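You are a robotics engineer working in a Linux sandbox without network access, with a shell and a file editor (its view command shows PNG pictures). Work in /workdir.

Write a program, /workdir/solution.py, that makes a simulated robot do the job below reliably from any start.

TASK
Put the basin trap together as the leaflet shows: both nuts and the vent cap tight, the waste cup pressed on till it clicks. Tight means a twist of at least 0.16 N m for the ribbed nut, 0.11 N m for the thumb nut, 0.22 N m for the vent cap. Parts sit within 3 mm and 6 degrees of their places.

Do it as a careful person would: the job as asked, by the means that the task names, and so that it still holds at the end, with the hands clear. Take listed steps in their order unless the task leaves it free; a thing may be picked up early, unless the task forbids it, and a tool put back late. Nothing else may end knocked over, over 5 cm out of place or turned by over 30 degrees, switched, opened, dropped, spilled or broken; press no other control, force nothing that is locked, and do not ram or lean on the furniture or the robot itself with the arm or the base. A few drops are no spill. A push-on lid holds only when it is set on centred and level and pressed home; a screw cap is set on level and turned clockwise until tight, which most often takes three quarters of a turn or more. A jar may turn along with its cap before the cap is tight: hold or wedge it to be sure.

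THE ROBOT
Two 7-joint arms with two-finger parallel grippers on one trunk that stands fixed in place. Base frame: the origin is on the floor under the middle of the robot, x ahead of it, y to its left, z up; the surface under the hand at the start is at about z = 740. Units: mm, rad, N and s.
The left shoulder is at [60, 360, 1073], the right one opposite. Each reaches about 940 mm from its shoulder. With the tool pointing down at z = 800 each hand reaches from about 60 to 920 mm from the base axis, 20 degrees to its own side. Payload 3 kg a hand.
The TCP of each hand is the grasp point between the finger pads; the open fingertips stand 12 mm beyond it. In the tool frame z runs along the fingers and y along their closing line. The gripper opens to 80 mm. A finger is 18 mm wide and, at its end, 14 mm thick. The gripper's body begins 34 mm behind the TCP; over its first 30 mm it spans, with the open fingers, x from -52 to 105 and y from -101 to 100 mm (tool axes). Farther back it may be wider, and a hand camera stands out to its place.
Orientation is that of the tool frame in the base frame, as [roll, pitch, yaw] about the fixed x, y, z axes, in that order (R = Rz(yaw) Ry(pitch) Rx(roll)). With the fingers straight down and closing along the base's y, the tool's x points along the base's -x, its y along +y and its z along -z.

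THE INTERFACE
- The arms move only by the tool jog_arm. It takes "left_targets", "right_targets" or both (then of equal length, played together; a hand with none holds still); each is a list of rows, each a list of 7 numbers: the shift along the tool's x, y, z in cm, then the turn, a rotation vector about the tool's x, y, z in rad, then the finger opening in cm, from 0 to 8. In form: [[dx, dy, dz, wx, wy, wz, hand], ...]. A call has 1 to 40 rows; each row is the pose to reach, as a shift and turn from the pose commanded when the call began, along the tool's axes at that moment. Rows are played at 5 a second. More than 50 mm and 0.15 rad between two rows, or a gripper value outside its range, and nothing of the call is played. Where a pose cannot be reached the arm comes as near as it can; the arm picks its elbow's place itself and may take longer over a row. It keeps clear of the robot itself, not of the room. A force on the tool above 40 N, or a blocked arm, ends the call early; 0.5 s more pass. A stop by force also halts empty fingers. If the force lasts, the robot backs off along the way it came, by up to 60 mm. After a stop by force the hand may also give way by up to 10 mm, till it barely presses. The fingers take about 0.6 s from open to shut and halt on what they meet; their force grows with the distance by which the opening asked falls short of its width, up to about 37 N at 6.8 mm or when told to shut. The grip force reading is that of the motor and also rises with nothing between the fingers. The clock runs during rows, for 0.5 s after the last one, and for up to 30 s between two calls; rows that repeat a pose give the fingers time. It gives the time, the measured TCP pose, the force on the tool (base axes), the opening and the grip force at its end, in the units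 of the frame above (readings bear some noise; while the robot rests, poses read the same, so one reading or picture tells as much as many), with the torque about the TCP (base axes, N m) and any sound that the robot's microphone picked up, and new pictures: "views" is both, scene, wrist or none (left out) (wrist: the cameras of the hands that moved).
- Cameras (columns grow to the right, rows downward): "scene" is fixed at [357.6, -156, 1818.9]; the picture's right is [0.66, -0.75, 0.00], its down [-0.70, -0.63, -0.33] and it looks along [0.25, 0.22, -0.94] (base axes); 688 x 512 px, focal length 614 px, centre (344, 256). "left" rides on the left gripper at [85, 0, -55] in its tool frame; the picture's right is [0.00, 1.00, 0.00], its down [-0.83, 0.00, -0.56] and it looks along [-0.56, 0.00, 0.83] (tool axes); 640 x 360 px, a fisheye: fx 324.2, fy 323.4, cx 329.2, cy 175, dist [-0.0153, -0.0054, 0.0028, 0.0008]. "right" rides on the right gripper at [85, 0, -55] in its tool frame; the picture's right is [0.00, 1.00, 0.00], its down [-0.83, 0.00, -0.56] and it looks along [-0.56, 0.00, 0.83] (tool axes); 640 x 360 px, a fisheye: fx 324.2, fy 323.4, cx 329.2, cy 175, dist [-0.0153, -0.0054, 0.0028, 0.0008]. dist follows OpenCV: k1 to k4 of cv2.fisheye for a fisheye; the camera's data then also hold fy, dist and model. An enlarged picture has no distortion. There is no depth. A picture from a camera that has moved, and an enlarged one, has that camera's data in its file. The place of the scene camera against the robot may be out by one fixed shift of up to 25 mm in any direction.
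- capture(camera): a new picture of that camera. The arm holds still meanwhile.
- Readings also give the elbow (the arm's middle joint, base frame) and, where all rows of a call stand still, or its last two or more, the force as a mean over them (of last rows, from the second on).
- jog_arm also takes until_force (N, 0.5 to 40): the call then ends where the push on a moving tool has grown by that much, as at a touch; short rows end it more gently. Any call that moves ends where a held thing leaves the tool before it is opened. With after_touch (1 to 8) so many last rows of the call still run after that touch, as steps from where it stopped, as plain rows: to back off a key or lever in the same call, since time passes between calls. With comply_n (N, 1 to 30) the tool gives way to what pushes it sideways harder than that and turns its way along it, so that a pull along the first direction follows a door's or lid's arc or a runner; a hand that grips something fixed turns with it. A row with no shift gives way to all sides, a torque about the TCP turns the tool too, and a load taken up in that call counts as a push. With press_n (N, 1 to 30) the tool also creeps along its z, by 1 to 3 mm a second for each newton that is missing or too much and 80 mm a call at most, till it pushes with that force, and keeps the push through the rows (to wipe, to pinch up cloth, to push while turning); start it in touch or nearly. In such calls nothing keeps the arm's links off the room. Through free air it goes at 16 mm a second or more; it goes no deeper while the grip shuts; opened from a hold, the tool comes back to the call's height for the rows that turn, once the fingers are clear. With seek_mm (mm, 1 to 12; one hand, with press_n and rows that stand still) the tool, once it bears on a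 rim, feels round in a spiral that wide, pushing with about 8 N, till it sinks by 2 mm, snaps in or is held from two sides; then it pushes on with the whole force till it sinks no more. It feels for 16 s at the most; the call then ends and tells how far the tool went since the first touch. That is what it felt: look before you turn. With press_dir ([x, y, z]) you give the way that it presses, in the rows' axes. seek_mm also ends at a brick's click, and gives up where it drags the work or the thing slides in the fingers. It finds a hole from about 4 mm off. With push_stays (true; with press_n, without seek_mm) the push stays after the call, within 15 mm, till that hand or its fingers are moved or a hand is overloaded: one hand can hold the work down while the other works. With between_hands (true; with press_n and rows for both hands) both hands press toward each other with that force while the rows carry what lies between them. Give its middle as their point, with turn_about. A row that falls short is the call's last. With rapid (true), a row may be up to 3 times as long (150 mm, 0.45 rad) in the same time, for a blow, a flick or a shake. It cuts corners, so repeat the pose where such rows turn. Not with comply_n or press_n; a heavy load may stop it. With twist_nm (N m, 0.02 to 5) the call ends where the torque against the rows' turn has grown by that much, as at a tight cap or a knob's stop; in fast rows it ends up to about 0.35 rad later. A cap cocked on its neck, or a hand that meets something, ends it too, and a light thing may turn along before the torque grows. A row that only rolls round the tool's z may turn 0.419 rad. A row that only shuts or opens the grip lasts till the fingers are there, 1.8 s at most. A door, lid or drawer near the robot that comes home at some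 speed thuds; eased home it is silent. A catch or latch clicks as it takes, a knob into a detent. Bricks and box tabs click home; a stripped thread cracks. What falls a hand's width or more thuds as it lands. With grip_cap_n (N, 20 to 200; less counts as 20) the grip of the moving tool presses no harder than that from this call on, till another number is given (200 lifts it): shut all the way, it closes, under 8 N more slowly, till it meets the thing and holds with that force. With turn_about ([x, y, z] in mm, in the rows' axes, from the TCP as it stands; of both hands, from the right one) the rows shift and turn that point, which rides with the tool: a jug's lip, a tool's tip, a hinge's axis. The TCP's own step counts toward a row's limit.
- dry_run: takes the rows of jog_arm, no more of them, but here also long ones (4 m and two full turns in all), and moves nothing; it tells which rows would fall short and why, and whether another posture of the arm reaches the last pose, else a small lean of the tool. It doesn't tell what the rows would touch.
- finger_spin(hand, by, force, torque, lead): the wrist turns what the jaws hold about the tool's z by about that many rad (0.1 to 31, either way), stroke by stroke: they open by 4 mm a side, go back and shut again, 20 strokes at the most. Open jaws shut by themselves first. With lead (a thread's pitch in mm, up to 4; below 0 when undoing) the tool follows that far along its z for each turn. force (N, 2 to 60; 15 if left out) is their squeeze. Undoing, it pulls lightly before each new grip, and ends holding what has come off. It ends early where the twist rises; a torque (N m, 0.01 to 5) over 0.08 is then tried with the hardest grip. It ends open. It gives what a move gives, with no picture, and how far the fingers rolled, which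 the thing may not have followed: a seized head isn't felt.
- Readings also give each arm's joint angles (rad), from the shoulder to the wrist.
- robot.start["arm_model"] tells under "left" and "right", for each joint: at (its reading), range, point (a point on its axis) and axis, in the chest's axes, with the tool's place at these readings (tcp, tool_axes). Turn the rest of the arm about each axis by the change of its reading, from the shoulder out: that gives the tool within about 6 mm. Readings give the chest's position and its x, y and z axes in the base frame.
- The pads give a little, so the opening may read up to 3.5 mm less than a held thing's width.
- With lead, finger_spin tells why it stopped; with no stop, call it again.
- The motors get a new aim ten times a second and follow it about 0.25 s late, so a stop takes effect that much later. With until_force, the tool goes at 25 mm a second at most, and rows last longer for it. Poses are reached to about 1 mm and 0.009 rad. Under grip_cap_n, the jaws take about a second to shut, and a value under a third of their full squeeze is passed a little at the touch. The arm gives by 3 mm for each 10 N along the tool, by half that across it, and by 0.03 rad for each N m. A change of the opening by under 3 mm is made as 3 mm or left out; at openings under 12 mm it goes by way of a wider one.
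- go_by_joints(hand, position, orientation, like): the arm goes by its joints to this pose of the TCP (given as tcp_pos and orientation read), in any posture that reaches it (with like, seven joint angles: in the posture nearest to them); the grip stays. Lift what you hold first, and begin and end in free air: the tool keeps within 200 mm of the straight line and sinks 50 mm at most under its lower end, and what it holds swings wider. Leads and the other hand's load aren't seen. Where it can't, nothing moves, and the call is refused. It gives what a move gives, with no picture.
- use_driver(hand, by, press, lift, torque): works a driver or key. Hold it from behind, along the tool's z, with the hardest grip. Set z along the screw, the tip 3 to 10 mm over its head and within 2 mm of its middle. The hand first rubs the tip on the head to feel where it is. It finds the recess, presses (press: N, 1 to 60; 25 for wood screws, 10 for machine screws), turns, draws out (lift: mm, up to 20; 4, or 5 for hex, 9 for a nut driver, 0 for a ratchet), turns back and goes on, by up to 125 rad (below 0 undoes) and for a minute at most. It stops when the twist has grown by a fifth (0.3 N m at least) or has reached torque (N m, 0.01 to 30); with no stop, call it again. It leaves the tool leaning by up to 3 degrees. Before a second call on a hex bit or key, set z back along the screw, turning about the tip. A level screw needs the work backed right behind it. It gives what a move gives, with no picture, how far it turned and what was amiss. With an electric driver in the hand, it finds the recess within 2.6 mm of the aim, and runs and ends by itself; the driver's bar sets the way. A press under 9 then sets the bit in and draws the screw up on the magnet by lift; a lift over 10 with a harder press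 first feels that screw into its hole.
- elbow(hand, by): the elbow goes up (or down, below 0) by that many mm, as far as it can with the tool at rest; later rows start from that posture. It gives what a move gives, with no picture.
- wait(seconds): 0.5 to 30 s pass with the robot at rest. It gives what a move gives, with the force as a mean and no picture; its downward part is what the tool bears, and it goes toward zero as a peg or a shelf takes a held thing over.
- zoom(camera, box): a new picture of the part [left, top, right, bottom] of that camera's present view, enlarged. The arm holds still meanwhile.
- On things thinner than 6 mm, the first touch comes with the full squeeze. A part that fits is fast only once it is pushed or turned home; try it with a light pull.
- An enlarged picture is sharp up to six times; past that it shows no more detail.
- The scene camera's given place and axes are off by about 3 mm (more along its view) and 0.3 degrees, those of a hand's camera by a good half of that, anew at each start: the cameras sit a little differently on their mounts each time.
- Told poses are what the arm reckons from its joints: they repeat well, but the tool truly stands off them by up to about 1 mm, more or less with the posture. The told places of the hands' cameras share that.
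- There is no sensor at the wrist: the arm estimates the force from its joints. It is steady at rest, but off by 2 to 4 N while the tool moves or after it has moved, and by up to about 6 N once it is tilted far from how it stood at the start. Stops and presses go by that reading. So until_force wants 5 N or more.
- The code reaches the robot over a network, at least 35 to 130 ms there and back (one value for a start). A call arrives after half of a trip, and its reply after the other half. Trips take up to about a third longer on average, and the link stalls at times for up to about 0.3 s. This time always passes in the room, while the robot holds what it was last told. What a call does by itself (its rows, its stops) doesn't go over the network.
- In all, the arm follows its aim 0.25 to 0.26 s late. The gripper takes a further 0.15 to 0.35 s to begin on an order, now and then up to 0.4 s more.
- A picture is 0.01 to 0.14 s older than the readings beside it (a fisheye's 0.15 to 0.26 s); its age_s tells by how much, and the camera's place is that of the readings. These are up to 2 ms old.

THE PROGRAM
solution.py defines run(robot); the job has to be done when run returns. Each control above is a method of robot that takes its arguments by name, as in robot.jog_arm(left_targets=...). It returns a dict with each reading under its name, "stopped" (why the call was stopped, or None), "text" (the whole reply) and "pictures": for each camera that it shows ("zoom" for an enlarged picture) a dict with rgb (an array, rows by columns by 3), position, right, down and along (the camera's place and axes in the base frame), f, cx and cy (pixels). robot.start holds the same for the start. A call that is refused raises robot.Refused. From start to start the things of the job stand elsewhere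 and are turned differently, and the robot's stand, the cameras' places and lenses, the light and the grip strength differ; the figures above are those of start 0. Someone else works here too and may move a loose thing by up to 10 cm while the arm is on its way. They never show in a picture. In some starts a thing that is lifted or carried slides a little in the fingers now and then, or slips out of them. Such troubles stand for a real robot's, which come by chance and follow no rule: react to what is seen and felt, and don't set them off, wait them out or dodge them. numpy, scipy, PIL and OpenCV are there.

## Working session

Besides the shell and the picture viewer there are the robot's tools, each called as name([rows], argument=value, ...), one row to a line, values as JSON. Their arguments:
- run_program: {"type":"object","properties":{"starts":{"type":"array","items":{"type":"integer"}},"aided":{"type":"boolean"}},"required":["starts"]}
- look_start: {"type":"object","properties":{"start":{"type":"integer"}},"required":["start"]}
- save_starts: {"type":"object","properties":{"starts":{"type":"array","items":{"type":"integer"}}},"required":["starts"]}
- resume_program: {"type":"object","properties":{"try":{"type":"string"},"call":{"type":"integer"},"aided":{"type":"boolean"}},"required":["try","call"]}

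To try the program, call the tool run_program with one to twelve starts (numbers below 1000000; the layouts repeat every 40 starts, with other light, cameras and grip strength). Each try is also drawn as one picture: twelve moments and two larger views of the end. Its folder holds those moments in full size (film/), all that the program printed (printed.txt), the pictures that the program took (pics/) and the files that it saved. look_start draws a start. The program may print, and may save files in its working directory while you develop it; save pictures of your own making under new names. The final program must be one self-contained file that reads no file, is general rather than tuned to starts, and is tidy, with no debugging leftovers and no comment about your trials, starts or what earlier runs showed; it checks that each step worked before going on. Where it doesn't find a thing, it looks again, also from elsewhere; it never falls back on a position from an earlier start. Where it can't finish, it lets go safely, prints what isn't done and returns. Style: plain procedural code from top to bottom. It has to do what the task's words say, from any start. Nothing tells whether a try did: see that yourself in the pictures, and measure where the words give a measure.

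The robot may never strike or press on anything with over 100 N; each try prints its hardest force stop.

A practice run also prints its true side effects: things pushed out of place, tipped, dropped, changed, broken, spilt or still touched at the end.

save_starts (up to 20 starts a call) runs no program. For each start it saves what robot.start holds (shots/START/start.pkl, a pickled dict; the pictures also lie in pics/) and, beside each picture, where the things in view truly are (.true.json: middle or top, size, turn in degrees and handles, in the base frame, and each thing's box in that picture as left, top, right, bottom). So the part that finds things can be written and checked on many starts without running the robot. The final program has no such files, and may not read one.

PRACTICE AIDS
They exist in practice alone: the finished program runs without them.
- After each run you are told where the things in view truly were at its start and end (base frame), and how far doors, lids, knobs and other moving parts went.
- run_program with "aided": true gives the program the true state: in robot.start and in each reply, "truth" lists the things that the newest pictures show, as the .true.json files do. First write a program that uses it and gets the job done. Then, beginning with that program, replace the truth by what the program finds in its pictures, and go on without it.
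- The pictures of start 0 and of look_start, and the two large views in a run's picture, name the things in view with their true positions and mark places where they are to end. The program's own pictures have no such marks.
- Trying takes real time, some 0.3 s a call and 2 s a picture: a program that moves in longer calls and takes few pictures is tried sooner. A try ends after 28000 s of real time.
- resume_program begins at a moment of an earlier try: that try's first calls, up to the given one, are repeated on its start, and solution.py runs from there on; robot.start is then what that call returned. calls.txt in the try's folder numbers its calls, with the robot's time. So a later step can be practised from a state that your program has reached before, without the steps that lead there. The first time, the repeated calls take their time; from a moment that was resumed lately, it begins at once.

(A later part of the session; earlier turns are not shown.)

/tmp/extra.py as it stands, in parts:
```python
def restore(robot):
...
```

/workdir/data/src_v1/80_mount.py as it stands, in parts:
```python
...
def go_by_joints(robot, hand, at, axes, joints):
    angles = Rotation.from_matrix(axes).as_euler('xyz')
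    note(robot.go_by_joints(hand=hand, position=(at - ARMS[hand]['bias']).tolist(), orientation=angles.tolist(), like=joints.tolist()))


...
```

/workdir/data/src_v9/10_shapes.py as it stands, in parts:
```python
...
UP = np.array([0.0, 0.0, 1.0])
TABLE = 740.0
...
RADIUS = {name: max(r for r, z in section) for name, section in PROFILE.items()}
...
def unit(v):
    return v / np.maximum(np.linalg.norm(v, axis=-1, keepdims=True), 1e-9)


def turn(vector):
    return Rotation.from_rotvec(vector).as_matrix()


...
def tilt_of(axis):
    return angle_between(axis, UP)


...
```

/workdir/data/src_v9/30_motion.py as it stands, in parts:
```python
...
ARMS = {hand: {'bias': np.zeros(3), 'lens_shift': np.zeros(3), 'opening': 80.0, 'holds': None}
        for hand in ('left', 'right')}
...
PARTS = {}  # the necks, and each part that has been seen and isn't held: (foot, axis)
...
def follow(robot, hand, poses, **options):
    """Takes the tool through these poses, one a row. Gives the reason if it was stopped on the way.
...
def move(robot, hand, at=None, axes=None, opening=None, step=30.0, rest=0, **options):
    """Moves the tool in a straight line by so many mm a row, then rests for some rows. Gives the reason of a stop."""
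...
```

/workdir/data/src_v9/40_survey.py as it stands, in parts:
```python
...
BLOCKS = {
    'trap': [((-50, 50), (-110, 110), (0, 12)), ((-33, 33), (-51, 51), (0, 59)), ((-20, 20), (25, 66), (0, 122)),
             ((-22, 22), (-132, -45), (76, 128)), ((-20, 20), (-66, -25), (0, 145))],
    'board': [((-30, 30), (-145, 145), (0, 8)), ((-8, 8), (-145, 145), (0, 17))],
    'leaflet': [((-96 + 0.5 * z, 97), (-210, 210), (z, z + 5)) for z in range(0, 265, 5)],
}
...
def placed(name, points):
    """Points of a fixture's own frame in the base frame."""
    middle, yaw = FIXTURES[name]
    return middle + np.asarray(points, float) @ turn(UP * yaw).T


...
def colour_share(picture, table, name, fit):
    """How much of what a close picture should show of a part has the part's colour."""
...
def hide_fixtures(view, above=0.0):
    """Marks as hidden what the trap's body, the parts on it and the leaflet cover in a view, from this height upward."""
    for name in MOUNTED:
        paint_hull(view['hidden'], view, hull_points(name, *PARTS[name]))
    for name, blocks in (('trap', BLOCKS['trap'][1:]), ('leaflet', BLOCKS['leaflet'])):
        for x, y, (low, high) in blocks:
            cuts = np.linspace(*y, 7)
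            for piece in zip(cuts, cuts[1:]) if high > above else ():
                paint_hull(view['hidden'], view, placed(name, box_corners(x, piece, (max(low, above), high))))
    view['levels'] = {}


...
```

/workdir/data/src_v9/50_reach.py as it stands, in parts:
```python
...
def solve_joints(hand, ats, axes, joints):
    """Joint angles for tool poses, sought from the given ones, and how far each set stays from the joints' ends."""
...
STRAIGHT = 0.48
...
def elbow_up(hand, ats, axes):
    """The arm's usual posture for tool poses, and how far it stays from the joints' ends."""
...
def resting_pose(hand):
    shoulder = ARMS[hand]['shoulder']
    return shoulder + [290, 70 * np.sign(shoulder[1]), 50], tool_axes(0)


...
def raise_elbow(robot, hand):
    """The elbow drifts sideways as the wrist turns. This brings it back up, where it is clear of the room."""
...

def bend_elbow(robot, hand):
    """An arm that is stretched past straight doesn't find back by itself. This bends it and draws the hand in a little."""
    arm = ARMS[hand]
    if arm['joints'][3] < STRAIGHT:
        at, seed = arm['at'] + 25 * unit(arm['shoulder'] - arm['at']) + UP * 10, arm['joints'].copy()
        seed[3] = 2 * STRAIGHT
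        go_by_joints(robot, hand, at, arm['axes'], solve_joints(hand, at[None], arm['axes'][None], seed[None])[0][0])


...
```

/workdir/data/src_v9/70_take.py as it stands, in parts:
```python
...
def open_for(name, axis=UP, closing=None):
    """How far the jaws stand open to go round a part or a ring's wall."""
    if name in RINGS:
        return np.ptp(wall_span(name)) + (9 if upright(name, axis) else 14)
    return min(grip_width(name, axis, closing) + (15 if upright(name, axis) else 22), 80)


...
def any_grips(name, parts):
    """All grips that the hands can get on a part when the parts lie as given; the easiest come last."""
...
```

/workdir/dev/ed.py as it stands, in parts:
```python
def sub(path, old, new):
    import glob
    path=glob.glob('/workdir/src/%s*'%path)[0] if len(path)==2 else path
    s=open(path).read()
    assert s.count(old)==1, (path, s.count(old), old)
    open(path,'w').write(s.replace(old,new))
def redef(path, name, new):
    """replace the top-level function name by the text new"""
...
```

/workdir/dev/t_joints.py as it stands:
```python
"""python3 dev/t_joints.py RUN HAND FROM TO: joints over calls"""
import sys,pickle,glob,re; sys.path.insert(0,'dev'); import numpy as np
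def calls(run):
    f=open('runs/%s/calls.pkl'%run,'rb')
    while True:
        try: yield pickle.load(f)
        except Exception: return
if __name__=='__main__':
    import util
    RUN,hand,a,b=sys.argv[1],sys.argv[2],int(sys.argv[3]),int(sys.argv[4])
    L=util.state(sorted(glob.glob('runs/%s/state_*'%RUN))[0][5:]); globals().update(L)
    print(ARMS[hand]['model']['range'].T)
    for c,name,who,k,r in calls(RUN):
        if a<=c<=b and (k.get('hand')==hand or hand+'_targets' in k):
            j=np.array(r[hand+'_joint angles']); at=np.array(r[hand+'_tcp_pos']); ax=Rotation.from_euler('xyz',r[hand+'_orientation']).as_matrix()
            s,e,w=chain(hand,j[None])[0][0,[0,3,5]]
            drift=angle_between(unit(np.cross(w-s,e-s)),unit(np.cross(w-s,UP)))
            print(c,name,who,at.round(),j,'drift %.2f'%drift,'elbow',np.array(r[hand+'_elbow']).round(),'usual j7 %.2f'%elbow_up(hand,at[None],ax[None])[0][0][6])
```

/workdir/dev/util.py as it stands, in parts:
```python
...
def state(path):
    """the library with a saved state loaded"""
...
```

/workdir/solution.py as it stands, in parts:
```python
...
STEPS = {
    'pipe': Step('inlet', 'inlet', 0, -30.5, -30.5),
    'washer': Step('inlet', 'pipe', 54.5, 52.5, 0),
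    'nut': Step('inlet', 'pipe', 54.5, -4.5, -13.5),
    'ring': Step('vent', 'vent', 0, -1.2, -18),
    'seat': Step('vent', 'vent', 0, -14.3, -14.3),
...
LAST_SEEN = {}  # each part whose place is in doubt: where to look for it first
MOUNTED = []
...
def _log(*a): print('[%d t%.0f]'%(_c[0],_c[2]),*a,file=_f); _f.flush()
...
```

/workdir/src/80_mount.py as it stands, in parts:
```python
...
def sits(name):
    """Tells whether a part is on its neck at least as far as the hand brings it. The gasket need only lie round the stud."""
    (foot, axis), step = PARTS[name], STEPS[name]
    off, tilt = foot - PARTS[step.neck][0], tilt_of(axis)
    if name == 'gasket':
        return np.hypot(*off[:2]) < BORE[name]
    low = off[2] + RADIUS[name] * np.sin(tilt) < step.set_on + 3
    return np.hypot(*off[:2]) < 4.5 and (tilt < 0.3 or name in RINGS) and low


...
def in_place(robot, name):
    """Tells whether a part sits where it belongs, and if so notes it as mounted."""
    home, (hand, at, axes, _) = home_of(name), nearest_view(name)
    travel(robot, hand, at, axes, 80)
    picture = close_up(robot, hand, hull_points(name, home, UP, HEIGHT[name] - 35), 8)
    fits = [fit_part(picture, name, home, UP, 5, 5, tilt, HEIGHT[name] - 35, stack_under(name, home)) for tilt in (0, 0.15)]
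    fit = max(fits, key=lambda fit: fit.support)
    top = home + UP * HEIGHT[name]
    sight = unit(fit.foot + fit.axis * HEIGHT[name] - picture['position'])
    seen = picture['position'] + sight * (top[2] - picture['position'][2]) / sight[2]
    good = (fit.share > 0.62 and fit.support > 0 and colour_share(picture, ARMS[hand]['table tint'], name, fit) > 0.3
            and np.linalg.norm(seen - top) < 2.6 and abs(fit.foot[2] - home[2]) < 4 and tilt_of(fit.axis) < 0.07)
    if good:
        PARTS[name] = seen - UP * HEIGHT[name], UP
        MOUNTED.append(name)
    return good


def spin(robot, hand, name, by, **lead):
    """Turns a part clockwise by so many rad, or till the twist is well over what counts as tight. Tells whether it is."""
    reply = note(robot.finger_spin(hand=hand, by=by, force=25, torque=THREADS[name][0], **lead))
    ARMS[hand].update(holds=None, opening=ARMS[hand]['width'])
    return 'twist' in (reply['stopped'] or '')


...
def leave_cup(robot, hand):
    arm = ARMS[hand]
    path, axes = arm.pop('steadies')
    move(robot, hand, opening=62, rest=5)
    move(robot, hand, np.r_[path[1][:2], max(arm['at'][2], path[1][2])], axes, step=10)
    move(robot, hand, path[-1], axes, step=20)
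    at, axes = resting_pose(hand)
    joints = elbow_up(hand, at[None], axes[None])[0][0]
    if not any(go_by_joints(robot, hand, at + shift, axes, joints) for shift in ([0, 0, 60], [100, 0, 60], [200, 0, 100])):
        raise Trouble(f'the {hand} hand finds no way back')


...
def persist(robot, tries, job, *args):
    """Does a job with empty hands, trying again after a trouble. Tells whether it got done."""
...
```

View /workdir/runs/066_start222/film.png

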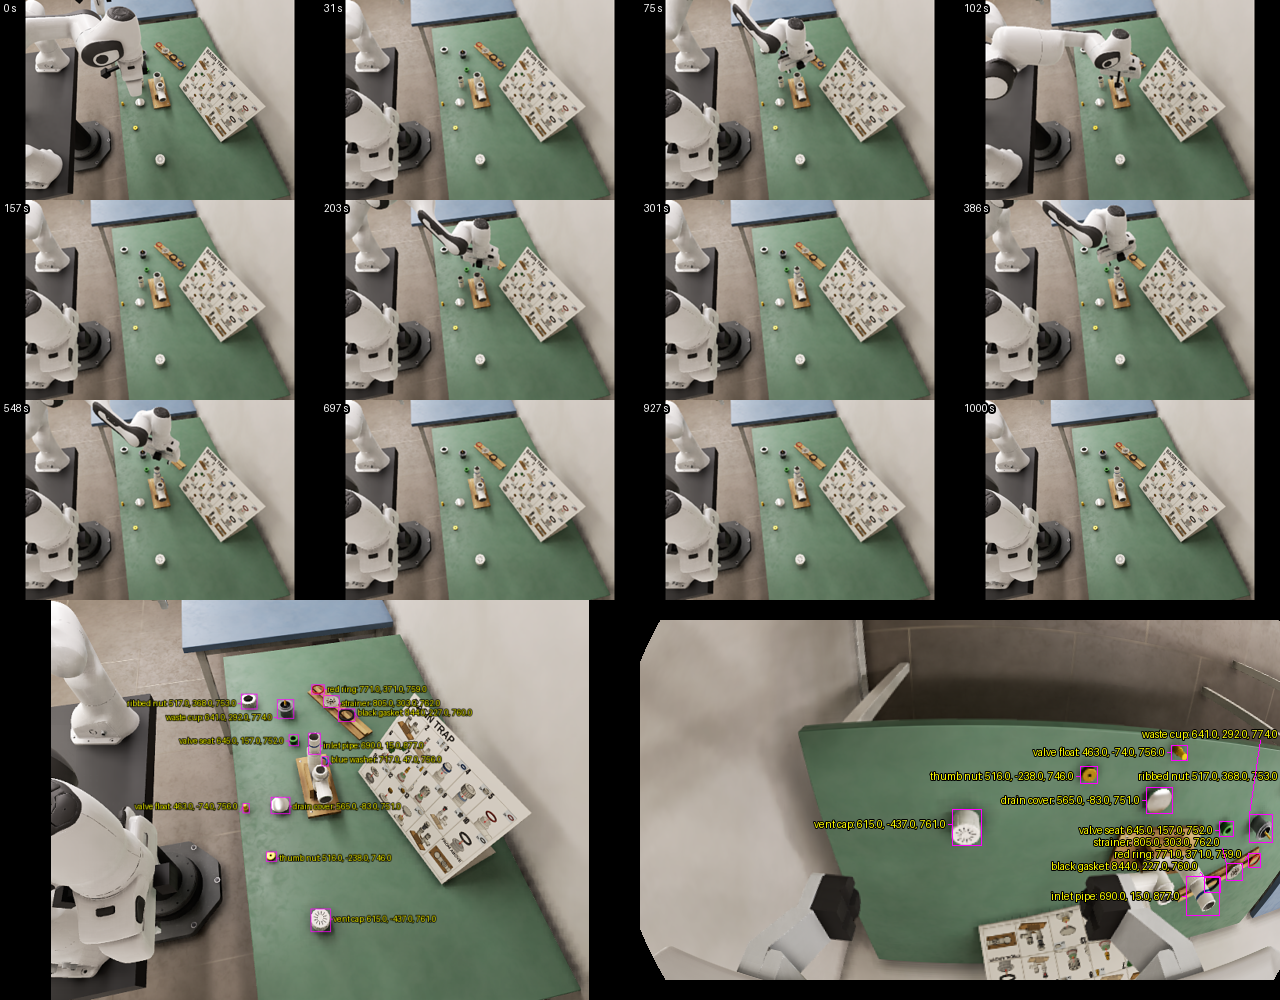

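```bash
cd /workdir; cat dev/ed.py; cat > /tmp/e.py <<'E'
import sys; sys.path.insert(0,'dev')
from ed import *
redef('50','bend_elbow','''def go_home(robot, hand):
    """Takes a hand that is high over the table to its own side by its joints. Tells whether the robot found a way."""
    at, axes = resting_pose(hand)
    joints = elbow_up(hand, at[None], axes[None])[0][0]
    return any(go_by_joints(robot, hand, at + shift, axes, joints) for shift in ([0, 0, 60], [100, 0, 60], [200, 0, 100]))


def regain_posture(robot, hand):
    """An arm that is stretched past straight, or wound up to the end of a joint, doesn't find back by itself."""
    arm, (low, high) = ARMS[hand], ARMS[hand]['model']['range'].T
    if arm['joints'][3] < STRAIGHT:
        at, seed = arm['at'] + 25 * unit(arm['shoulder'] - arm['at']) + UP * 10, arm['joints'].copy()
        seed[3] = 2 * STRAIGHT
        go_by_joints(robot, hand, at, arm['axes'], solve_joints(hand, at[None], arm['axes'][None], seed[None])[0][0])
    elif np.minimum(arm['joints'] - low, high - arm['joints']).min() < 0.08:
        move(robot, hand, np.r_[arm['at'][:2], max(arm['at'][2], TABLE + 340)], step=15)
        go_home(robot, hand)


def unwind(robot, hand):
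    """Rolls the tool back if its strokes have ended with the wrist at an end of its range."""
    arm, model = ARMS[hand], ARMS[hand]['model']
    wound = (arm['joints'][6] - model['range'][6].mean()) * (model['axis'][6] @ model['tool_axes'][2])
    if abs(wound) > 2.75:
        follow(robot, hand, [(arm['at'], arm['axes'] @ turn(-UP * roll)) for roll in np.linspace(0, wound, 23)])
        raise_elbow(robot, hand)
''')
sub('50','        bend_elbow(robot, hand)\n','        regain_posture(robot, hand)\n')
sub('80','''    at, axes = resting_pose(hand)
    joints = elbow_up(hand, at[None], axes[None])[0][0]
    if not any(go_by_joints(robot, hand, at + shift, axes, joints) for shift in ([0, 0, 60], [100, 0, 60], [200, 0, 100])):
''','''    if not go_home(robot, hand):
''')
sub('80','''    ARMS[hand].update(holds=None, opening=ARMS[hand]['width'])
    return 'twist\'''','''    ARMS[hand].update(holds=None, opening=max(ARMS[hand]['width'], open_for(name)))
    unwind(robot, hand)
    return 'twist\'''')
E
python3 /tmp/e.py; grep -n "def spin" -A8 src/80_mount.py; cat > /tmp/t.py <<'E'
import sys,glob; sys.path.insert(0,'dev'); import numpy as np
from t_joints import calls
for d in sorted(glob.glob('runs/0[4-6]*')):
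    try:
        for c,name,who,k,r in calls(d[5:]):
            if name=='finger_spin':
                h=k['hand']; j=r[h+'_joint angles']
                if abs(j[6]+0.785)>2.75: print(d[5:],c,h,k['by'],k['torque'],j,r[h+'_width'],(r['stopped'] or '')[:20])
    except FileNotFoundError: pass
E
python3 /tmp/t.py | awk 'NR%2==0' | head -60
```

```text
def sub(path, old, new):
    import glob
    path=glob.glob('/workdir/src/%s*'%path)[0] if len(path)==2 else path
    s=open(path).read()
    assert s.count(old)==1, (path, s.count(old), old)
    open(path,'w').write(s.replace(old,new))
def redef(path, name, new):
    """replace the top-level function name by the text new"""
    import glob, re
    path=glob.glob('/workdir/src/%s*'%path)[0]
    s=open(path).read()
    m=re.search(r'^def %s\(.*?(?=^\S|\Z)'%name, s[s.index('def %s('%name):].replace('def %s('%name,'def %s('%name,1), re.S|re.M)
    a=s.index('def %s('%name); rest=s[a+4:]; e=re.search(r'^\S',rest[rest.index('\n'):],re.M)
    b=a+4+rest.index('\n')+e.start() if e else len(s)
    open(path,'w').write(s[:a]+(new.strip('\n')+'\n\n\n' if new.strip() else '')+s[b:])
127:def spin(robot, hand, name, by, **lead):
128-    """Turns a part clockwise by so many rad, or till the twist is well over what counts as tight. Tells whether it is."""
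129-    reply = note(robot.finger_spin(hand=hand, by=by, force=25, torque=THREADS[name][0], **lead))
130-    ARMS[hand].update(holds=None, opening=max(ARMS[hand]['width'], open_for(name)))
131-    unwind(robot, hand)
132-    return 'twist' in (reply['stopped'] or '')
133-
134-
135-def screw_tight(robot, hand, name):
042_start123 226 right 20 0.36 [1.203, 0.442, -0.808, 2.087, 0.44, 0.785, 2.079] 67.6 
043_start139 114 left 20 0.3 [-0.435, 0.613, 0.817, 1.946, -0.595, 0.85, -3.55] 75.6 
047_start297 195 right 3 0.36 [0.897, 0.386, -0.421, 2.011, 0.216, 0.789, 2.072] 68.4 
053_start413 275 left 20 0.3 [0.065, 1.025, 0.674, 1.14, -0.623, 1.178, -3.653] 64.8 
066_start221 211 right 3 0.36 [0.712, 0.403, -0.422, 1.988, 0.213, 0.791, 2.072] 67.9 
066_start229 230 right 3 0.36 [0.864, 0.337, -0.456, 2.086, 0.206, 0.771, 2.075] 67.6 
066_start684 118 right 20 0.3 [1.288, 1.339, -1.342, 1.297, 1.283, 1.429, 2.091] 51.0 the arm has no room 
066_start684 120 right 20 0.3 [1.288, 1.339, -1.344, 1.299, 1.285, 1.429, 2.091] 51.0 the arm has no room 
066_start684 122 right 20 0.3 [1.288, 1.339, -1.344, 1.299, 1.285, 1.429, 2.091] 51.0 the arm has no room 
066_start684 124 right 20 0.3 [1.288, 1.339, -1.344, 1.297, 1.285, 1.431, 2.091] 51.3 the arm has no room 
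```

```bash
cd /workdir; cat src/40_survey.py | sed -n 1,145p; grep -n "def survey" -A32 src/6*.py
```

```text
# ---------------------------------------------------------------- finding things in wide pictures

# log(green / red), log(green / blue) and log(green), each less that of the table top: middles, then spreads.
COLOURS = {
    'table': ((0, 0, -0.1), (0.09, 0.08, 0.45)),
    'white': ((-0.25, -0.18, 0.3), (0.06, 0.07, 0.45)),
    'dark': ((-0.31, -0.08, -1.15), (0.11, 0.14, 0.42)),
    'wood': ((-0.47, 0.19, 0), (0.1, 0.13, 0.45)),
    'blue': ((-0.1, -0.58, -0.35), (0.16, 0.17, 0.4)),
    'red': ((-1.05, 0.08, -0.5), (0.22, 0.16, 0.4)),
    'green': ((0.3, 0.42, 0.0), (0.16, 0.15, 0.45)),
    'yellow': ((-0.43, 1.15, 0.1), (0.17, 0.36, 0.5)),
}
LOOKS = {'pipe': ('white', 'dark', 'blue'), 'washer': ('blue',), 'nut': ('white', 'dark'), 'ring': ('red',),
         'seat': ('green',), 'float': ('yellow',), 'cap': ('white', 'dark'), 'cup': ('white', 'dark', 'yellow'),
         'gasket': ('dark',), 'strainer': ('white', 'dark'), 'thumb': ('yellow',), 'cover': ('white', 'dark')}

# The things that stay on the table are told by patches seen from above: colour, height, x and y ranges, weight.
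# Their x points away from the robot and their y to its left.
PATCHES = {
    'trap': [('wood', 12, (-50, 50), (-110, 110), 2), ('wood', 12, (-62, 62), (-122, 122), -1),
             ('white', 100, (-18, 18), (-125, 62), 2), ('white', 100, (-30, 30), (-137, 74), -1)],
    'board': [('wood', 11, (-30, 30), (-145, 145), 2), ('wood', 11, (-40, 40), (-155, 155), -1),
              ('table', 11, (-30, 30), (-145, 145), -2), ('table', 11, (-40, 40), (-155, 155), 1)],
    'leaflet': [('table', 0, (-116, -96), (-210, 210), 1), ('table', 0, (-96, -76), (-210, 210), -1),
                ('white', 0, (-96, -76), (-210, 210), 0.5),
                ('table', 40, (-86, -46), (-230, 230), 1), ('table', 40, (-86, -46), (-210, 210), -1.5)],
}
# Their solid blocks: x, y and z ranges.
BLOCKS = {
    'trap': [((-50, 50), (-110, 110), (0, 12)), ((-33, 33), (-51, 51), (0, 59)), ((-20, 20), (25, 66), (0, 122)),
             ((-22, 22), (-132, -45), (76, 128)), ((-20, 20), (-66, -25), (0, 145))],
    'board': [((-30, 30), (-145, 145), (0, 8)), ((-8, 8), (-145, 145), (0, 17))],
    'leaflet': [((-96 + 0.5 * z, 97), (-210, 210), (z, z + 5)) for z in range(0, 265, 5)],
}
CELL = 3.0
GRID = np.stack(np.meshgrid(np.arange(240, 1200, CELL), np.arange(-760, 860, CELL), indexing='ij'), -1)
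BARE = np.zeros(GRID.shape[:2], bool)  # where the table top has been seen


def placed(name, points):
    """Points of a fixture's own frame in the base frame."""
    middle, yaw = FIXTURES[name]
    return middle + np.asarray(points, float) @ turn(UP * yaw).T


def ground(point):
    """The height of what a part would lie on at this place: the trap's stand, the board's rib or the table."""
    for name, top in (('trap', 12), ('board', 17)):
        middle, yaw = FIXTURES[name]
        x, y, z = BLOCKS[name][0]
        if (np.abs((point - middle) @ turn(UP * yaw))[:2] < [x[1], y[1]]).all():
            return TABLE + top
    return TABLE


def laid(name, place, axis):
    """The foot of a part with this axis that lies on the ground with its middle over a place."""
    foot = place - axis * HEIGHT[name] / 2
    return foot + UP * (ground(place) - hull_points(name, foot, axis)[:, 2].min())


def tint_of(rgb):
    light = np.log(cv2.GaussianBlur(rgb.astype(np.float32), (0, 0), 0.6) + 10)
    return np.dstack([light[..., 1] - light[..., 0], light[..., 1] - light[..., 2], light[..., 1]])


def table_tint(rgb):
    """The tint that the green table top has in a wide picture."""
    tint = tint_of(rgb)
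    greenish = (tint[..., 0] > 0.12) & (tint[..., 1] > 0.03)
    return np.median(tint[greenish] if greenish.any() else tint.reshape(-1, 3), 0)


def colour_maps(rgb, table):
    """For each colour, how likely each pixel is to be of it."""
    tint = tint_of(rgb) - table
    near = {colour: (1 + (((tint - np.float32(middle)) / np.float32(spread)) ** 2).sum(2) / 6) ** -5
            for colour, (middle, spread) in COLOURS.items()}
    total = sum(near.values()) + 1e-5
    return {colour: m / total for colour, m in near.items()}


def colour_share(picture, table, name, fit):
    """How much of what a close picture should show of a part has the part's colour."""
    frame = swing(UP, fit.axis)
    points = SKIN[name].reshape(-1, 3)[::3]
    points = points[in_sight(points, (picture['position'] - fit.foot) @ frame, [(name, 0), *stack_under(name, fit.foot)])]
    small = cv2.resize(picture['rgb'], None, fx=0.25, fy=0.25, interpolation=cv2.INTER_AREA)
    colours = colour_maps(small, table)
    u, v = np.clip(project(picture, fit.foot + points @ frame.T) / 4, 0, np.array(small.shape[1::-1]) - 1).astype(int).T
    shown = picture['hidden'][4 * v, 4 * u] == 0
    return sum(colours[colour][v, u] for colour in LOOKS[name]) @ shown / (shown.sum() + 1)


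def as_view(picture, hand_at, hand_axes, width):
    """A hand's wide picture with its colour maps; what the hand itself covers is marked as hidden."""
    view = dict(picture, colours=colour_maps(picture['rgb'], table_tint(picture['rgb'])))
    view['hidden'] = cv2.dilate(finger_mask(view, hand_at, hand_axes, width), np.ones((9, 9), np.uint8))
    view['hidden'][-36:] = 1
    view['hidden'][:, :16] = 1
    view['hidden'][:, -16:] = 1
    return view


def from_above(views, colours, z):
    """How much of these colours the views show, on the whole, at each cell of the level z."""
    points = np.dstack([GRID, np.full(GRID.shape[:2], z)])
    total, count = 0, 0.05
    for view in views:
        levels = view.setdefault('levels', {})
        if z not in levels:
            pixels = project(view, points).astype(np.float32)
            steep = unit(view['position'] - points)[..., 2].astype(np.float32)
            levels[z] = pixels, steep ** 4 * cv2.remap(1 - view['hidden'], pixels, None, cv2.INTER_NEAREST)
        pixels, weight = levels[z]
        total = total + weight * cv2.remap(sum(view['colours'][c] for c in colours), pixels, None, cv2.INTER_LINEAR)
        count = count + weight
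    return total / count


def find_fixture(views, name, allowed):
    """The foot's middle, the yaw and the fit (0 to 1) of the place among the allowed cells that suits a fixture best."""
    patches = PATCHES[name]
    maps = {(colour, z): from_above(views, [colour], TABLE + z) for colour, z, *_ in patches}
    reach = np.arange(-84, 85) * CELL
    x, y = np.meshgrid(reach, reach, indexing='ij')
    best = -1, None, None
    for yaw in np.radians(np.arange(-40, 41, 2)):
        u, v = x * np.cos(yaw) + y * np.sin(yaw), y * np.cos(yaw) - x * np.sin(yaw)
        kernels = {key: np.zeros(x.shape, np.float32) for key in maps}
        for colour, z, (u0, u1), (v0, v1), weight in patches:
            inside = np.minimum(np.minimum(u - u0, u1 - u), np.minimum(v - v0, v1 - v))
            kernels[colour, z] += weight * np.clip(inside / CELL + 0.5, 0, 1)
        score = sum(cv2.filter2D(maps[key], -1, kernels[key], borderType=cv2.BORDER_CONSTANT) for key in maps)
        score = np.where(allowed, score / sum(np.maximum(k, 0).sum() for k in kernels.values()), -1)
        if score.max() > best[0]:
            best = float(score.max()), np.r_[GRID.reshape(-1, 2)[score.argmax()], TABLE], yaw
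    return best[1], best[2], best[0]


def hide_fixtures(view, above=0.0):
    """Marks as hidden what the trap's body, the parts on it and the leaflet cover in a view, from this height upward."""
    for name in MOUNTED:
        paint_hull(view['hidden'], view, hull_points(name, *PARTS[name]))
src/60_look.py:49:def survey(robot):
src/60_look.py-50-    """Finds the trap, the board, the leaflet and the parts."""
src/60_look.py-51-    views = []
src/60_look.py-52-    for spots in ([(x, y) for x in (550, 770) for y in (-170, 170)],
src/60_look.py-53-                  [(x, y) for x in (430, 660, 900) for y in (-330, 0, 330)]):
src/60_look.py-54-        views += look_at(robot, spots)
src/60_look.py-55-        middle, yaw, fit = find_fixture(views, 'trap', True)
src/60_look.py-56-        if fit > 0.35:
src/60_look.py-57-            break
src/60_look.py-58-    else:
src/60_look.py-59-        raise Trouble('the trap is not to be seen')
src/60_look.py-60-    FIXTURES['trap'] = middle, yaw
src/60_look.py-61-    distance = np.linalg.norm(GRID - middle[:2], axis=-1)
src/60_look.py-62-    for rows, columns in (((-90, 130), (-400, 450)), ((-170, 40, 250), (-300, 0, 300, 560))):
src/60_look.py-63-        views += look_at(robot, table_spots(rows, columns))
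src/60_look.py-64-        FIXTURES['trap'] = find_fixture(views, 'trap', distance < 40)[:2]
src/60_look.py-65-        FIXTURES['board'] = find_fixture(views, 'board', distance > 150)[:2]
src/60_look.py-66-        FIXTURES['leaflet'] = find_fixture(views, 'leaflet', (GRID[..., 0] > middle[0] + 120) & (distance < 550))[:2]
src/60_look.py-67-        PARTS.clear()
src/60_look.py-68-        note_parts(views)
src/60_look.py-69-        if all(name in PARTS for name in STEPS):
src/60_look.py-70-            break
src/60_look.py-71-    BARE[:] = from_above(views, ['table'], TABLE) > 0.6
src/60_look.py-72-    for name in STEPS:
src/60_look.py-73-        if name not in PARTS:
src/60_look.py-74-            LAST_SEEN[name] = middle
src/60_look.py-75-    PARTS['inlet'], PARTS['vent'] = ((rim, UP) for rim in placed('trap', [(0, 45, 125), (0, -45, 145)]))
src/60_look.py-76-
src/60_look.py-77-
src/60_look.py-78-def calibrate(robot, hand):
src/60_look.py-79-    """Finds how a hand's camera sits on its mount, by looking at one thing from three sides."""
src/60_look.py-80-    arm = ARMS[hand]
src/60_look.py-81-    for name in sorted(PARTS, key=lambda name: (name in STEPS, np.linalg.norm(PARTS[name][0] - arm['shoulder']))):
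```

```bash
cd /workdir; cat > dev/t_stand.py <<'E'
import sys; sys.path.insert(0,'dev')
import util,numpy as np
from multiprocessing import Pool
def job(a):
    st,variant,name=a
    L=util.state(st); globals().update(L)
    B=BLOCKS['trap']
    if variant>=1: BLOCKS['trap']=[B[0],B[1],B[3]]
    out=[]
    for x in (40,25,0,-25,-40):
        row=''
        for y in range(105,-106,-15):
            d=np.hypot(max(abs(x)-33,0),max(abs(y)-51,0))
            if d<RADIUS[name]+1: row+=' '; continue
            P=dict(PARTS); P[name]=placed('trap',[x,y,12]),UP
            row+='+' if any_grips(name,P) else '.'
        out.append(row)
    return a,out
if __name__=='__main__':
    A=[(st,v,n) for st in sys.argv[1:] for n in ('washer',) for v in (0,1)]
    with Pool(8) as p: R=p.map(job,A)
    for k in range(0,len(R),2):
        print(R[k][0])
        for a,b in zip(R[k][1],R[k+1][1]): print('   |',a,'|',b,'|')
E
nproc; time python3 dev/t_stand.py 066_start222/state_85.pkl 066_start684/state_73.pkl 066_start691/state_65.pkl; python3 - <<'E'
import sys; sys.path.insert(0,'dev')
import util,numpy as np
L=util.state('066_start222/state_85.pkl'); globals().update(L)
B=BLOCKS['trap']; BLOCKS['trap']=[B[0],B[1],B[3]]
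print([(g.hand,round(g.ease,1)) for g in any_grips('washer',PARTS)])
E
```

```text
2
('066_start222/state_85.pkl', 0, 'washer')
   | +++         ... | +++         ... |
   | ++.         ... | ++.         ... |
   | ++.         ... | ++.         ... |
   | ++.         ... | +++         ... |
   | ++.         ... | ++.         ... |
('066_start684/state_73.pkl', 0, 'washer')
   | +++         ... | +++         ... |
   | ++.         ... | +++         ... |
   | ++.         ... | ++.         ... |
   | ++.         ... | +++         ... |
   | +++         ... | +++         ... |
('066_start691/state_65.pkl', 0, 'washer')
   | +++         ... | +++         ... |
   | ++.         ... | +++         ... |
   | ++.         ... | ++.         ... |
   | ++.         ... | +++         ... |
   | +++         ... | +++         ... |
[('left', np.float64(14.0))]
real	1m41.654s
user	3m8.666s
sys	0m10.267s
```

```bash
cd /workdir; grep -n "heights(" src/*.py | cut -c1-170; grep -n "BLOCKS" src/*.py | cut -c1-170; cat > /tmp/e.py <<'E'
import sys; sys.path.insert(0,'dev')
from ed import *
sub('40','''# Their solid blocks: x, y and z ranges.
BLOCKS = {
    'trap': [((-50, 50), (-110, 110), (0, 12)), ((-33, 33), (-51, 51), (0, 59)), ((-20, 20), (25, 66), (0, 122)),
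             ((-22, 22), (-132, -45), (76, 128)), ((-20, 20), (-66, -25), (0, 145))],
''','''# Their solid blocks, and the blocks round the trap's two necks: x, y and z ranges.
BLOCKS = {
    'trap': [((-50, 50), (-110, 110), (0, 12)), ((-33, 33), (-51, 51), (0, 59)), ((-22, 22), (-132, -45), (76, 128))],
''')
sub('40','''}
CELL = 3.0''','''}
NECK_BLOCKS = [((-20, 20), (25, 66), (0, 122)), ((-20, 20), (-66, -25), (0, 145))]
CELL = 3.0''')
sub('40',"(('trap', BLOCKS['trap'][1:]), ","(('trap', BLOCKS['trap'][1:] + NECK_BLOCKS), ")
sub('80','''    good = (fit.share > 0.62 and fit.support > 0 and colour_share(picture, ARMS[hand]['table tint'], name, fit) > 0.3
            and np.linalg.norm(seen - top) < 2.6 and abs(fit.foot[2] - home[2]) < 4 and tilt_of(fit.axis) < 0.07)
''','''    found = fit.share > 0.62 and fit.support > 0 and colour_share(picture, ARMS[hand]['table tint'], name, fit) > 0.3
    good = found and np.linalg.norm(seen - top) < 2.6 and abs(fit.foot[2] - home[2]) < 4 and tilt_of(fit.axis) < 0.07
''')
E
python3 /tmp/e.py; cat src/60_look.py | sed -n 1,48p; awk 'length>124{print FILENAME": "FNR": "length}' src/*.py
```

```text
src/50_reach.py:96:def heights(parts, skip=()):
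src/50_reach.py:239:    levels = ats[:, 2] + np.maximum(widened(heights(PARTS), 27)[cells_of(points)] + 15 - points[..., 2], 0).max(1)
src/60_look.py:85:        if name in RINGS or ease(hand, np.tile(at, (3, 1)), frames, tool_points(80), heights(PARTS), TABLE).min() < 0:
src/60_look.py:102:    at, field = middle_of(name, foot, axis), heights(PARTS)
src/65_search.py:57:    points, field, poses = hull_points(name, foot, axis), heights(PARTS), []
src/70_take.py:62:        field = heights(parts, neck_and_parts(name))
src/70_take.py:64:    field = heights(parts, [name])
src/70_take.py:120:    rim, field = PARTS[STEPS[name].neck][0], heights(parts, neck_and_parts(name))
src/70_take.py:247:    room_round = room_on_table(heights(PARTS, [name]))[::10, ::10]
src/70_take.py:271:    merits = ease(hand, ats + UP, frames, tool_points(holds['width'] + 15, holds), heights(PARTS, [holds['name']]), TABLE)
src/70_take.py:290:    (foot, axis), field = parts[name], heights(parts, [name])
src/70_take.py:331:        before = ease(hand, ats, frames, tool_points(0), heights(PARTS), TABLE)
src/70_take.py:332:        after = ease(hand, ats + push, frames, tool_points(0), heights(PARTS, ['leaflet']), TABLE)
src/80_mount.py:165:    field, merit, path = heights(PARTS, neck_and_parts('cup')), 0.7 + frames[:, 2, 2], []
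src/40_survey.py:30:BLOCKS = {
src/40_survey.py:51:        x, y, z = BLOCKS[name][0]
src/40_survey.py:146:    for name, blocks in (('trap', BLOCKS['trap'][1:]), ('leaflet', BLOCKS['leaflet'])):
src/50_reach.py:98:    solids = [placed(name, box_corners(*block)) for name in FIXTURES if name not in skip for block in BLOCKS[name]]
# ---------------------------------------------------------------- looking over the table

def look_at(robot, spots):
    """Wide views of these spots of the table, each by the hand on its side."""
    views = []
    for x, y in sorted(spots, key=lambda spot: (spot[1] < 0, spot)):
        hand = 'right' if y < 0 else 'left'
        arm = ARMS[hand]
        offset = np.array([max(x - 50, 340), np.clip(y, -560, 600)]) - arm['shoulder'][:2]
        at = np.r_[arm['shoulder'][:2] + offset * min(1, 700 / np.linalg.norm(offset)), 1100]
        travel(robot, hand, at, tool_axes(0, np.arctan2(x - at[0] + 60, 450) - 0.59), 80)
        picture = robot.capture(camera=hand)['pictures'][hand]
        arm.setdefault('table tint', table_tint(picture['rgb']))
        picture = dict(picture, position=picture['position'] + arm['axes'] @ arm['lens_shift'] + arm['bias'])
        views.append(as_view(picture, arm['at'], arm['axes'], arm['width']))
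    return views


def table_spots(rows, columns):
    """Spots of the table, given from the trap."""
    middle = FIXTURES['trap'][0]
    return [(middle[0] + x, middle[1] + y) for x in rows for y in columns]


def stays(views, name, found):
    """Tells whether a part is still at its place: it is found there, or its colour shows there and no other part fits."""
    foot, axis = PARTS[name]
    gaps = {other: np.linalg.norm((found[other][0] - middle_of(name, foot, axis))[:2]) for other in found}
    if min(gaps.values(), default=99) < 30:
        return gaps.get(name, 99) < 12
    colour = widened(from_above(views, LOOKS[name], TABLE + 18), 6)
    return colour[cells_of(hull_points(name, foot, axis))].mean() > 0.4


def note_parts(views):
    """Brings the places of the loose parts up to date with what these views show. Those that have moved are in doubt."""
    for view in views:
        hide_fixtures(view)
    shown = from_above(views, COLOURS, TABLE) > 0.85
    names = [name for name in STEPS if name not in MOUNTED and (name not in PARTS or shown[cells_of(PARTS[name][0])])]
    found = find_parts(views, names)
    for name in names:
        if name in PARTS and not stays(views, name, found):
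            LAST_SEEN[name] = (found.get(name) or PARTS[name])[0]
        if name in found and (name in LAST_SEEN or name not in PARTS):
            PARTS[name] = found[name][:2]


src/80_mount.py: 8: 125
```

```bash
cd /workdir; sed -n 8p src/80_mount.py; python3 - <<'E'
import sys; sys.path.insert(0,'dev')
from ed import *
sub('80','"""Tells whether a part is on its neck at least as far as the hand brings it. The gasket need only lie round the stud."""','"""Tells whether a part is on its neck as far as the hand brings it. The gasket need only lie round the stud."""')
E
dev/rs.sh 066_start684 127 066_start691 65 066_start222 85 <<'E'
def run(robot):
    restore(robot)
    t=robot.start['time_s']; _log('t',t,MOUNTED)
    if 340<t<360:
        ARMS['right']['opening']=66; LAST_SEEN.clear(); _log(ARMS['right']['joints']); unwind(robot,'right'); _log(ARMS['right']['joints'])
        for _ in range(4):
            r=spin(robot,'right','nut',20); _log(r,ARMS['right']['joints'])
            if r: break
        move(robot,'right',ARMS['right']['at']+UP*65,step=10); in_place(robot,'nut')
    else:
        if 235<t<245: persist(robot,3,make_handy,'washer')
        else: persist(robot,4,mount,[n for n in STEPS if n not in MOUNTED][0])
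    for h in ARMS: persist(robot,2,park,h); _log(ARMS[h]['joints'])
E
```

```text
    """Tells whether a part is on its neck at least as far as the hand brings it. The gasket need only lie round the stud."""
unused: []
longest line 16716
```

resume_program(try="066_start684", call=117, aided=true)

```text
start 684: the program ran to its end; ended at 416 s after 10 calls; force stops 0; side effects: none; picture: runs/067_start684/film.png
truly, at the start (base frame, mm): inlet pipe middle [706.0, 130.0, 782.0], turned -123.0 degrees; blue washer middle [740.0, 213.0, 761.0], turned -70.0 degrees; red ring middle [659.0, 438.0, 759.0], turned -70.0 degrees; valve seat middle [611.0, -194.0, 752.0], turned 180.0 degrees; valve float middle [558.0, -59.0, 756.0], turned 3.0 degrees; black gasket middle [714.0, 286.0, 760.0], turned -70.0 degrees; strainer middle [685.0, 366.0, 762.0], turned -70.0 degrees; drain cover middle [748.0, -412.0, 751.0], turned 162.0 degrees; ribbed nut middle [491.0, -75.0, 753.0], turned 37.0 degrees; vent cap middle [684.0, -222.0, 761.0], turned 8.0 degrees; waste cup middle [503.0, 132.0, 774.0], turned -60.0 degrees; thumb nut middle [612.0, -482.0, 746.0], turned -58.0 degrees; ribbed board middle [700.0, 324.0, 748.0], turned -70.0 degrees
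truly, at the end (base frame, mm): inlet pipe middle [690.0, 16.0, 877.0], turned 36.0 degrees; blue washer middle [690.0, 15.0, 869.0], turned -89.0 degrees; red ring middle [659.0, 438.0, 759.0], turned -70.0 degrees; valve seat middle [611.0, -194.0, 752.0], turned 180.0 degrees; valve float middle [558.0, -59.0, 756.0], turned 3.0 degrees; black gasket middle [714.0, 286.0, 760.0], turned -70.0 degrees; strainer middle [685.0, 366.0, 762.0], turned -70.0 degrees; drain cover middle [748.0, -412.0, 751.0], turned 162.0 degrees; ribbed nut middle [690.0, 15.0, 864.0], turned 12.0 degrees; vent cap middle [684.0, -222.0, 761.0], turned 8.0 degrees; waste cup middle [503.0, 132.0, 774.0], turned -60.0 degrees; thumb nut middle [612.0, -482.0, 746.0], turned -58.0 degrees
```

resume_program(try="066_start691", call=65, aided=true)

```text
start 691: the program ran to its end; ended at 218 s after 23 calls; force stops 0; side effects: none; picture: runs/068_start691/film.png
truly, at the start (base frame, mm): inlet pipe middle [477.0, 97.0, 782.0], turned 162.0 degrees; blue washer middle [642.0, 287.0, 761.0], turned -81.0 degrees; red ring middle [605.0, 525.0, 759.0], turned -81.0 degrees; valve seat middle [586.0, -154.0, 752.0], turned -58.0 degrees; valve float middle [475.0, -352.0, 756.0], turned -26.0 degrees; black gasket middle [630.0, 364.0, 760.0], turned -81.0 degrees; strainer middle [617.0, 448.0, 762.0], turned -81.0 degrees; drain cover middle [420.0, -106.0, 751.0], turned -7.0 degrees; ribbed nut middle [817.0, 461.0, 753.0], turned 84.0 degrees; vent cap middle [538.0, -76.0, 761.0], turned -173.0 degrees; waste cup middle [469.0, 467.0, 774.0], turned -5.0 degrees; thumb nut middle [526.0, -230.0, 746.0], turned 77.0 degrees; ribbed board middle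 [624.0, 404.0, 748.0], turned -81.0 degrees; leaflet middle [837.0, -59.0, 873.0], turned -92.0 degrees
truly, at the end (base frame, mm): inlet pipe middle [590.0, 116.0, 877.0], turned 141.0 degrees; blue washer middle [642.0, 287.0, 761.0], turned -81.0 degrees; red ring middle [605.0, 525.0, 759.0], turned -81.0 degrees; valve seat middle [586.0, -154.0, 752.0], turned -58.0 degrees; valve float middle [475.0, -352.0, 756.0], turned -26.0 degrees; black gasket middle [630.0, 364.0, 760.0], turned -81.0 degrees; strainer middle [617.0, 448.0, 762.0], turned -81.0 degrees; drain cover middle [420.0, -106.0, 751.0], turned -7.0 degrees; ribbed nut middle [817.0, 461.0, 753.0], turned 84.0 degrees; vent cap middle [510.0, -132.0, 761.0], turned -157.0 degrees; waste cup middle [469.0, 467.0, 774.0], turned -5.0 degrees; thumb nut middle [526.0, -230.0, 746.0], turned 77.0 degrees
Trouble: the right hand did not get through: out of reach.
```

```bash
cd /workdir; cut -c1-250 runs/067_start684/log.txt; cut -c1-250 runs/068_start691/log.txt | head -30; python3 dev/t_joints.py 068_start691 right 60 75
```

```text
[127 t0] t 351.7 ['pipe', 'washer']
[127 t0] [ 1.29  1.34 -1.34  1.3   1.28  1.43  2.09]
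[128 t357] unwind<run  r [689.8  15.3 885.3] w 65.1 F [-0.2 -1.1 -0.7]  
[129 t358] unwind<run  r [689.9  14.8 885.6] w 65.1 F [-0.2 -0.9 -0.1]  
[130 t360] raise_elbow<unwind elbow r [690.5  14.1 885.7] w 65.1 F [-0.2  0.7  0.5] {'by': 200} ['right hand out of reach, approached as far as the arm can: row 1']
[130 t360] [ 0.78  0.81 -0.33  1.37  0.29  1.01 -0.43]
[131 t400] spin<run finger_spin r [690.5  14.5 885.9] w 64.5 F [-0.4  0.5 -0.8] {'by': 20, 'torque': 0.3} ['fingers rolled: 7.871', 'strokes: 5', 'stopped: the twist at the wrist rose to the torque asked for']
[131 t400] True [ 0.73  0.8  -0.27  1.39  0.25  0.98  1.  ]
[132 t402] run<run  r [690.   14.5 950.5] w 64.5 F [-0.3  1.6 -1. ]  
[132 t402] == in_place nut
[134 t406]   FIT 1 in_place nut [690.44  15.16 850.8 ] d(tool) [-0.4 -0.1  0.7] tilt [0.  0.1] up 0 share 0.97 sup 46 col 0.87  true [690.0, 15.0, 864.0] tilt 0
[134 t406]   FIT 2 in_place nut [690.5   15.42 850.79] d(tool) [-0.7 -0.1  0.7] tilt [0.7 0.1] up 1 share 0.97 sup 44 col 0.87  true [690.0, 15.0, 864.0] tilt 0
[134 t406]   -> True
[134 t406] [-0.17 -0.86 -0.05  2.67 -0.04  1.32 -0.19]
[135 t408] park<persist  r [689.4  14.5 946.2] w 79.5 F [-0.2  0.7 -0.8]  
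[136 t415] park<persist  r [ 349.3 -430.2 1120.6] w 79.5 F [1.9 1.3 0.5]  
[137 t416] go_by_joints<park go_by_joints r [ 349.5 -429.9 1123.2] w 79.5 F [ 0.8  0.9 -0.4]  
[137 t416] [-0.22 -0.85 -0.01  2.67 -0.01  1.32 -0.23]
[137 t416] END mounted 3 real 52 s cpu 2 s
[65 t0] t 173.3 []
[65 t0] == mount pipe
[67 t177] park<travel  r [ 432.6 -278.2  978.1] w 57.7 F [-1.  -0.3  1.2]  ['right hand out of reach, approached as far as the arm can: row 10 (row 10: joint 6, 7 at its end (1 is at the shoulder); short by 19.0 mm and 0.052 rad)']
[68 t178] regain_posture<park  r [ 432.  -279.   980.2] w 57.7 F [-0.6 -0.1  0.6]  ['right hand out of reach, approached as far as the arm can: row 1 (row 1: joint 6, 7 at its end (1 is at the shoulder); short by 12.0 mm and 0.0 rad)']
[69 t182] go_by_joints<go_home go_by_joints r [ 350.9 -430.6 1183.4] w 57.7 F [ 1.1 -0.4  0. ]  
[69 t182] !! TROUBLE in mount the right hand did not get through: out of reach
[69 t182] == mount pipe
[71 t188]   FIT 1 aim_at pipe [476.62  97.32 739.59] d(tool) [ 0.4 -1.5  0.4] tilt [ 0.  -0.2] up 0 share 0.98 sup 93 col 0.96  true [477.0, 97.0, 782.0] tilt 0
[72 t190] take<mount  l [476.4  97.3 844. ] w 46.1 F [-1.   0.2  0.4]  
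[73 t192] take<mount  l [476.2  97.5 814.1] w 46.1 F [-1.  -0.7  0.9] {'until_force': 8} 
[74 t193] take<mount  l [476.   97.6 814.2] w 31.9 F [-0.5 -0.2  0.6]  
[75 t195] take<mount  l [476.7  97.9 838.8] w 31.9 F [-0.8 -0.3 -0.3]  
[78 t199]   FIT 2 check_load pipe [588.72 116.12 904.13] d(tool) [-0.  -0.6  0.9] tilt [-0.1  0.3] up 1 share 0.98 sup 70 col 0.98  true [589.0, 115.0, 947.0] tilt 1
[79 t199]   FIT 3 set_on inlet [588.85 116.39 864.98] d(tool) [ 0.5 -0.3  0. ] tilt [0.4 0.4] up 0 share 0.83 sup 22  
[80 t202] set_on<mount  l [589.  116.  942.8] w 31.9 F [-0.9  0.3  1.7]  
[81 t204] set_on<mount  l [589.2 116.7 909.1] w 31.9 F [-0.2  0.1  4. ] {'until_force': 6} 
[82 t206] let_go<set_on  l [589.3 116.7 909.1] w 44.9 F [ 0.  -0.5  0.9]  
[83 t208] let_go<set_on  l [589.  116.8 944.5] w 44.9 F [-0.1 -0.8 -2.1]  
[83 t208] == in_place pipe
[86 t211]   FIT 4 in_place pipe [589.65 116.26 834.5 ] d(tool) [ 0.1  0.4 -0. ] tilt [-0.2  0. ] up 0 share 0.91 sup 47 col 0.98  true [590.0, 116.0, 877.0] tilt 0
[86 t211]   FIT 5 in_place pipe [589.31 116.28 834.54] d(tool) [ 0.3  0.1 -0. ] tilt [-0.3  0.3] up 0 share 0.92 sup 49 col 0.97  true [590.0, 116.0, 877.0] tilt 0
[86 t211]   -> True
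[87 t213] park<persist  l [589.7 116.3 972.8] w 80.0 F [-1.5  0.4 -0.2]  
[88 t218] park<persist  l [ 350.5  428.6 1124.7] w 80.0 F [ 0.1 -0.3  1.2]  
[88 t218] [-0.28 -0.85  0.04  2.66  0.02  1.33 -0.26]
[88 t218] [-0.27 -0.84  0.02  2.51  0.01  1.47 -0.25]
[88 t218] END mounted 1 real 32 s cpu 5 s
[[-2.86 -1.73 -2.86  0.1  -2.86 -0.58 -3.65]
 [ 2.86  1.73  2.86  3.04  2.86  3.12  2.08]]
66 jog_arm park<travel [ 510. -135.  828.] [-0.5   0.72  0.56  2.27 -1.76 -0.33  0.45] drift 0.38 elbow [ 309. -446. 1266.] usual j7 -2.52
67 jog_arm park<travel [ 433. -278.  978.] [-0.63 -0.09  0.62  2.42 -2.62 -0.57  2.07] drift 0.06 elbow [ 118. -343. 1394.] usual j7 -0.78
68 jog_arm regain_posture<park [ 432. -279.  980.] [-0.63 -0.1   0.61  2.42 -2.61 -0.57  2.06] drift 0.06 elbow [ 116. -342. 1394.] usual j7 -0.78
69 go_by_joints go_by_joints<go_home [ 351. -431. 1183.] [-0.27 -0.84  0.02  2.51  0.02  1.47 -0.25] drift 0.02 elbow [-113. -312. 1346.] usual j7 -0.24
```

resume_program(try="066_start684", call=127, aided=true)

```text
start 684: the program ran to its end; ended at 703 s after 18 calls; force stops 0; side effects: none; picture: runs/069_start684/film.png
truly, at the start (base frame, mm): inlet pipe middle [706.0, 130.0, 782.0], turned -123.0 degrees; blue washer middle [740.0, 213.0, 761.0], turned -70.0 degrees; red ring middle [659.0, 438.0, 759.0], turned -70.0 degrees; valve seat middle [611.0, -194.0, 752.0], turned 180.0 degrees; valve float middle [558.0, -59.0, 756.0], turned 3.0 degrees; black gasket middle [714.0, 286.0, 760.0], turned -70.0 degrees; strainer middle [685.0, 366.0, 762.0], turned -70.0 degrees; drain cover middle [748.0, -412.0, 751.0], turned 162.0 degrees; ribbed nut middle [491.0, -75.0, 753.0], turned 37.0 degrees; vent cap middle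 [684.0, -222.0, 761.0], turned 8.0 degrees; waste cup middle [503.0, 132.0, 774.0], turned -60.0 degrees; thumb nut middle [612.0, -482.0, 746.0], turned -58.0 degrees; ribbed board middle [700.0, 324.0, 748.0], turned -70.0 degrees
truly, at the end (base frame, mm): inlet pipe middle [691.0, 16.0, 877.0], turned 75.0 degrees; blue washer middle [690.0, 15.0, 869.0], turned -89.0 degrees; red ring middle [659.0, 438.0, 759.0], turned -70.0 degrees; valve seat middle [611.0, -194.0, 752.0], turned 180.0 degrees; valve float middle [558.0, -59.0, 756.0], turned 3.0 degrees; black gasket middle [714.0, 286.0, 760.0], turned -70.0 degrees; strainer middle [685.0, 366.0, 762.0], turned -70.0 degrees; drain cover middle [748.0, -412.0, 751.0], turned 162.0 degrees; ribbed nut middle [690.0, 15.0, 864.0], turned 13.0 degrees; vent cap middle [684.0, -222.0, 761.0], turned 8.0 degrees; waste cup middle [503.0, 132.0, 774.0], turned -60.0 degrees; thumb nut middle [612.0, -482.0, 746.0], turned -58.0 degrees
Trouble: the right hand did not get through: out of reach.
```

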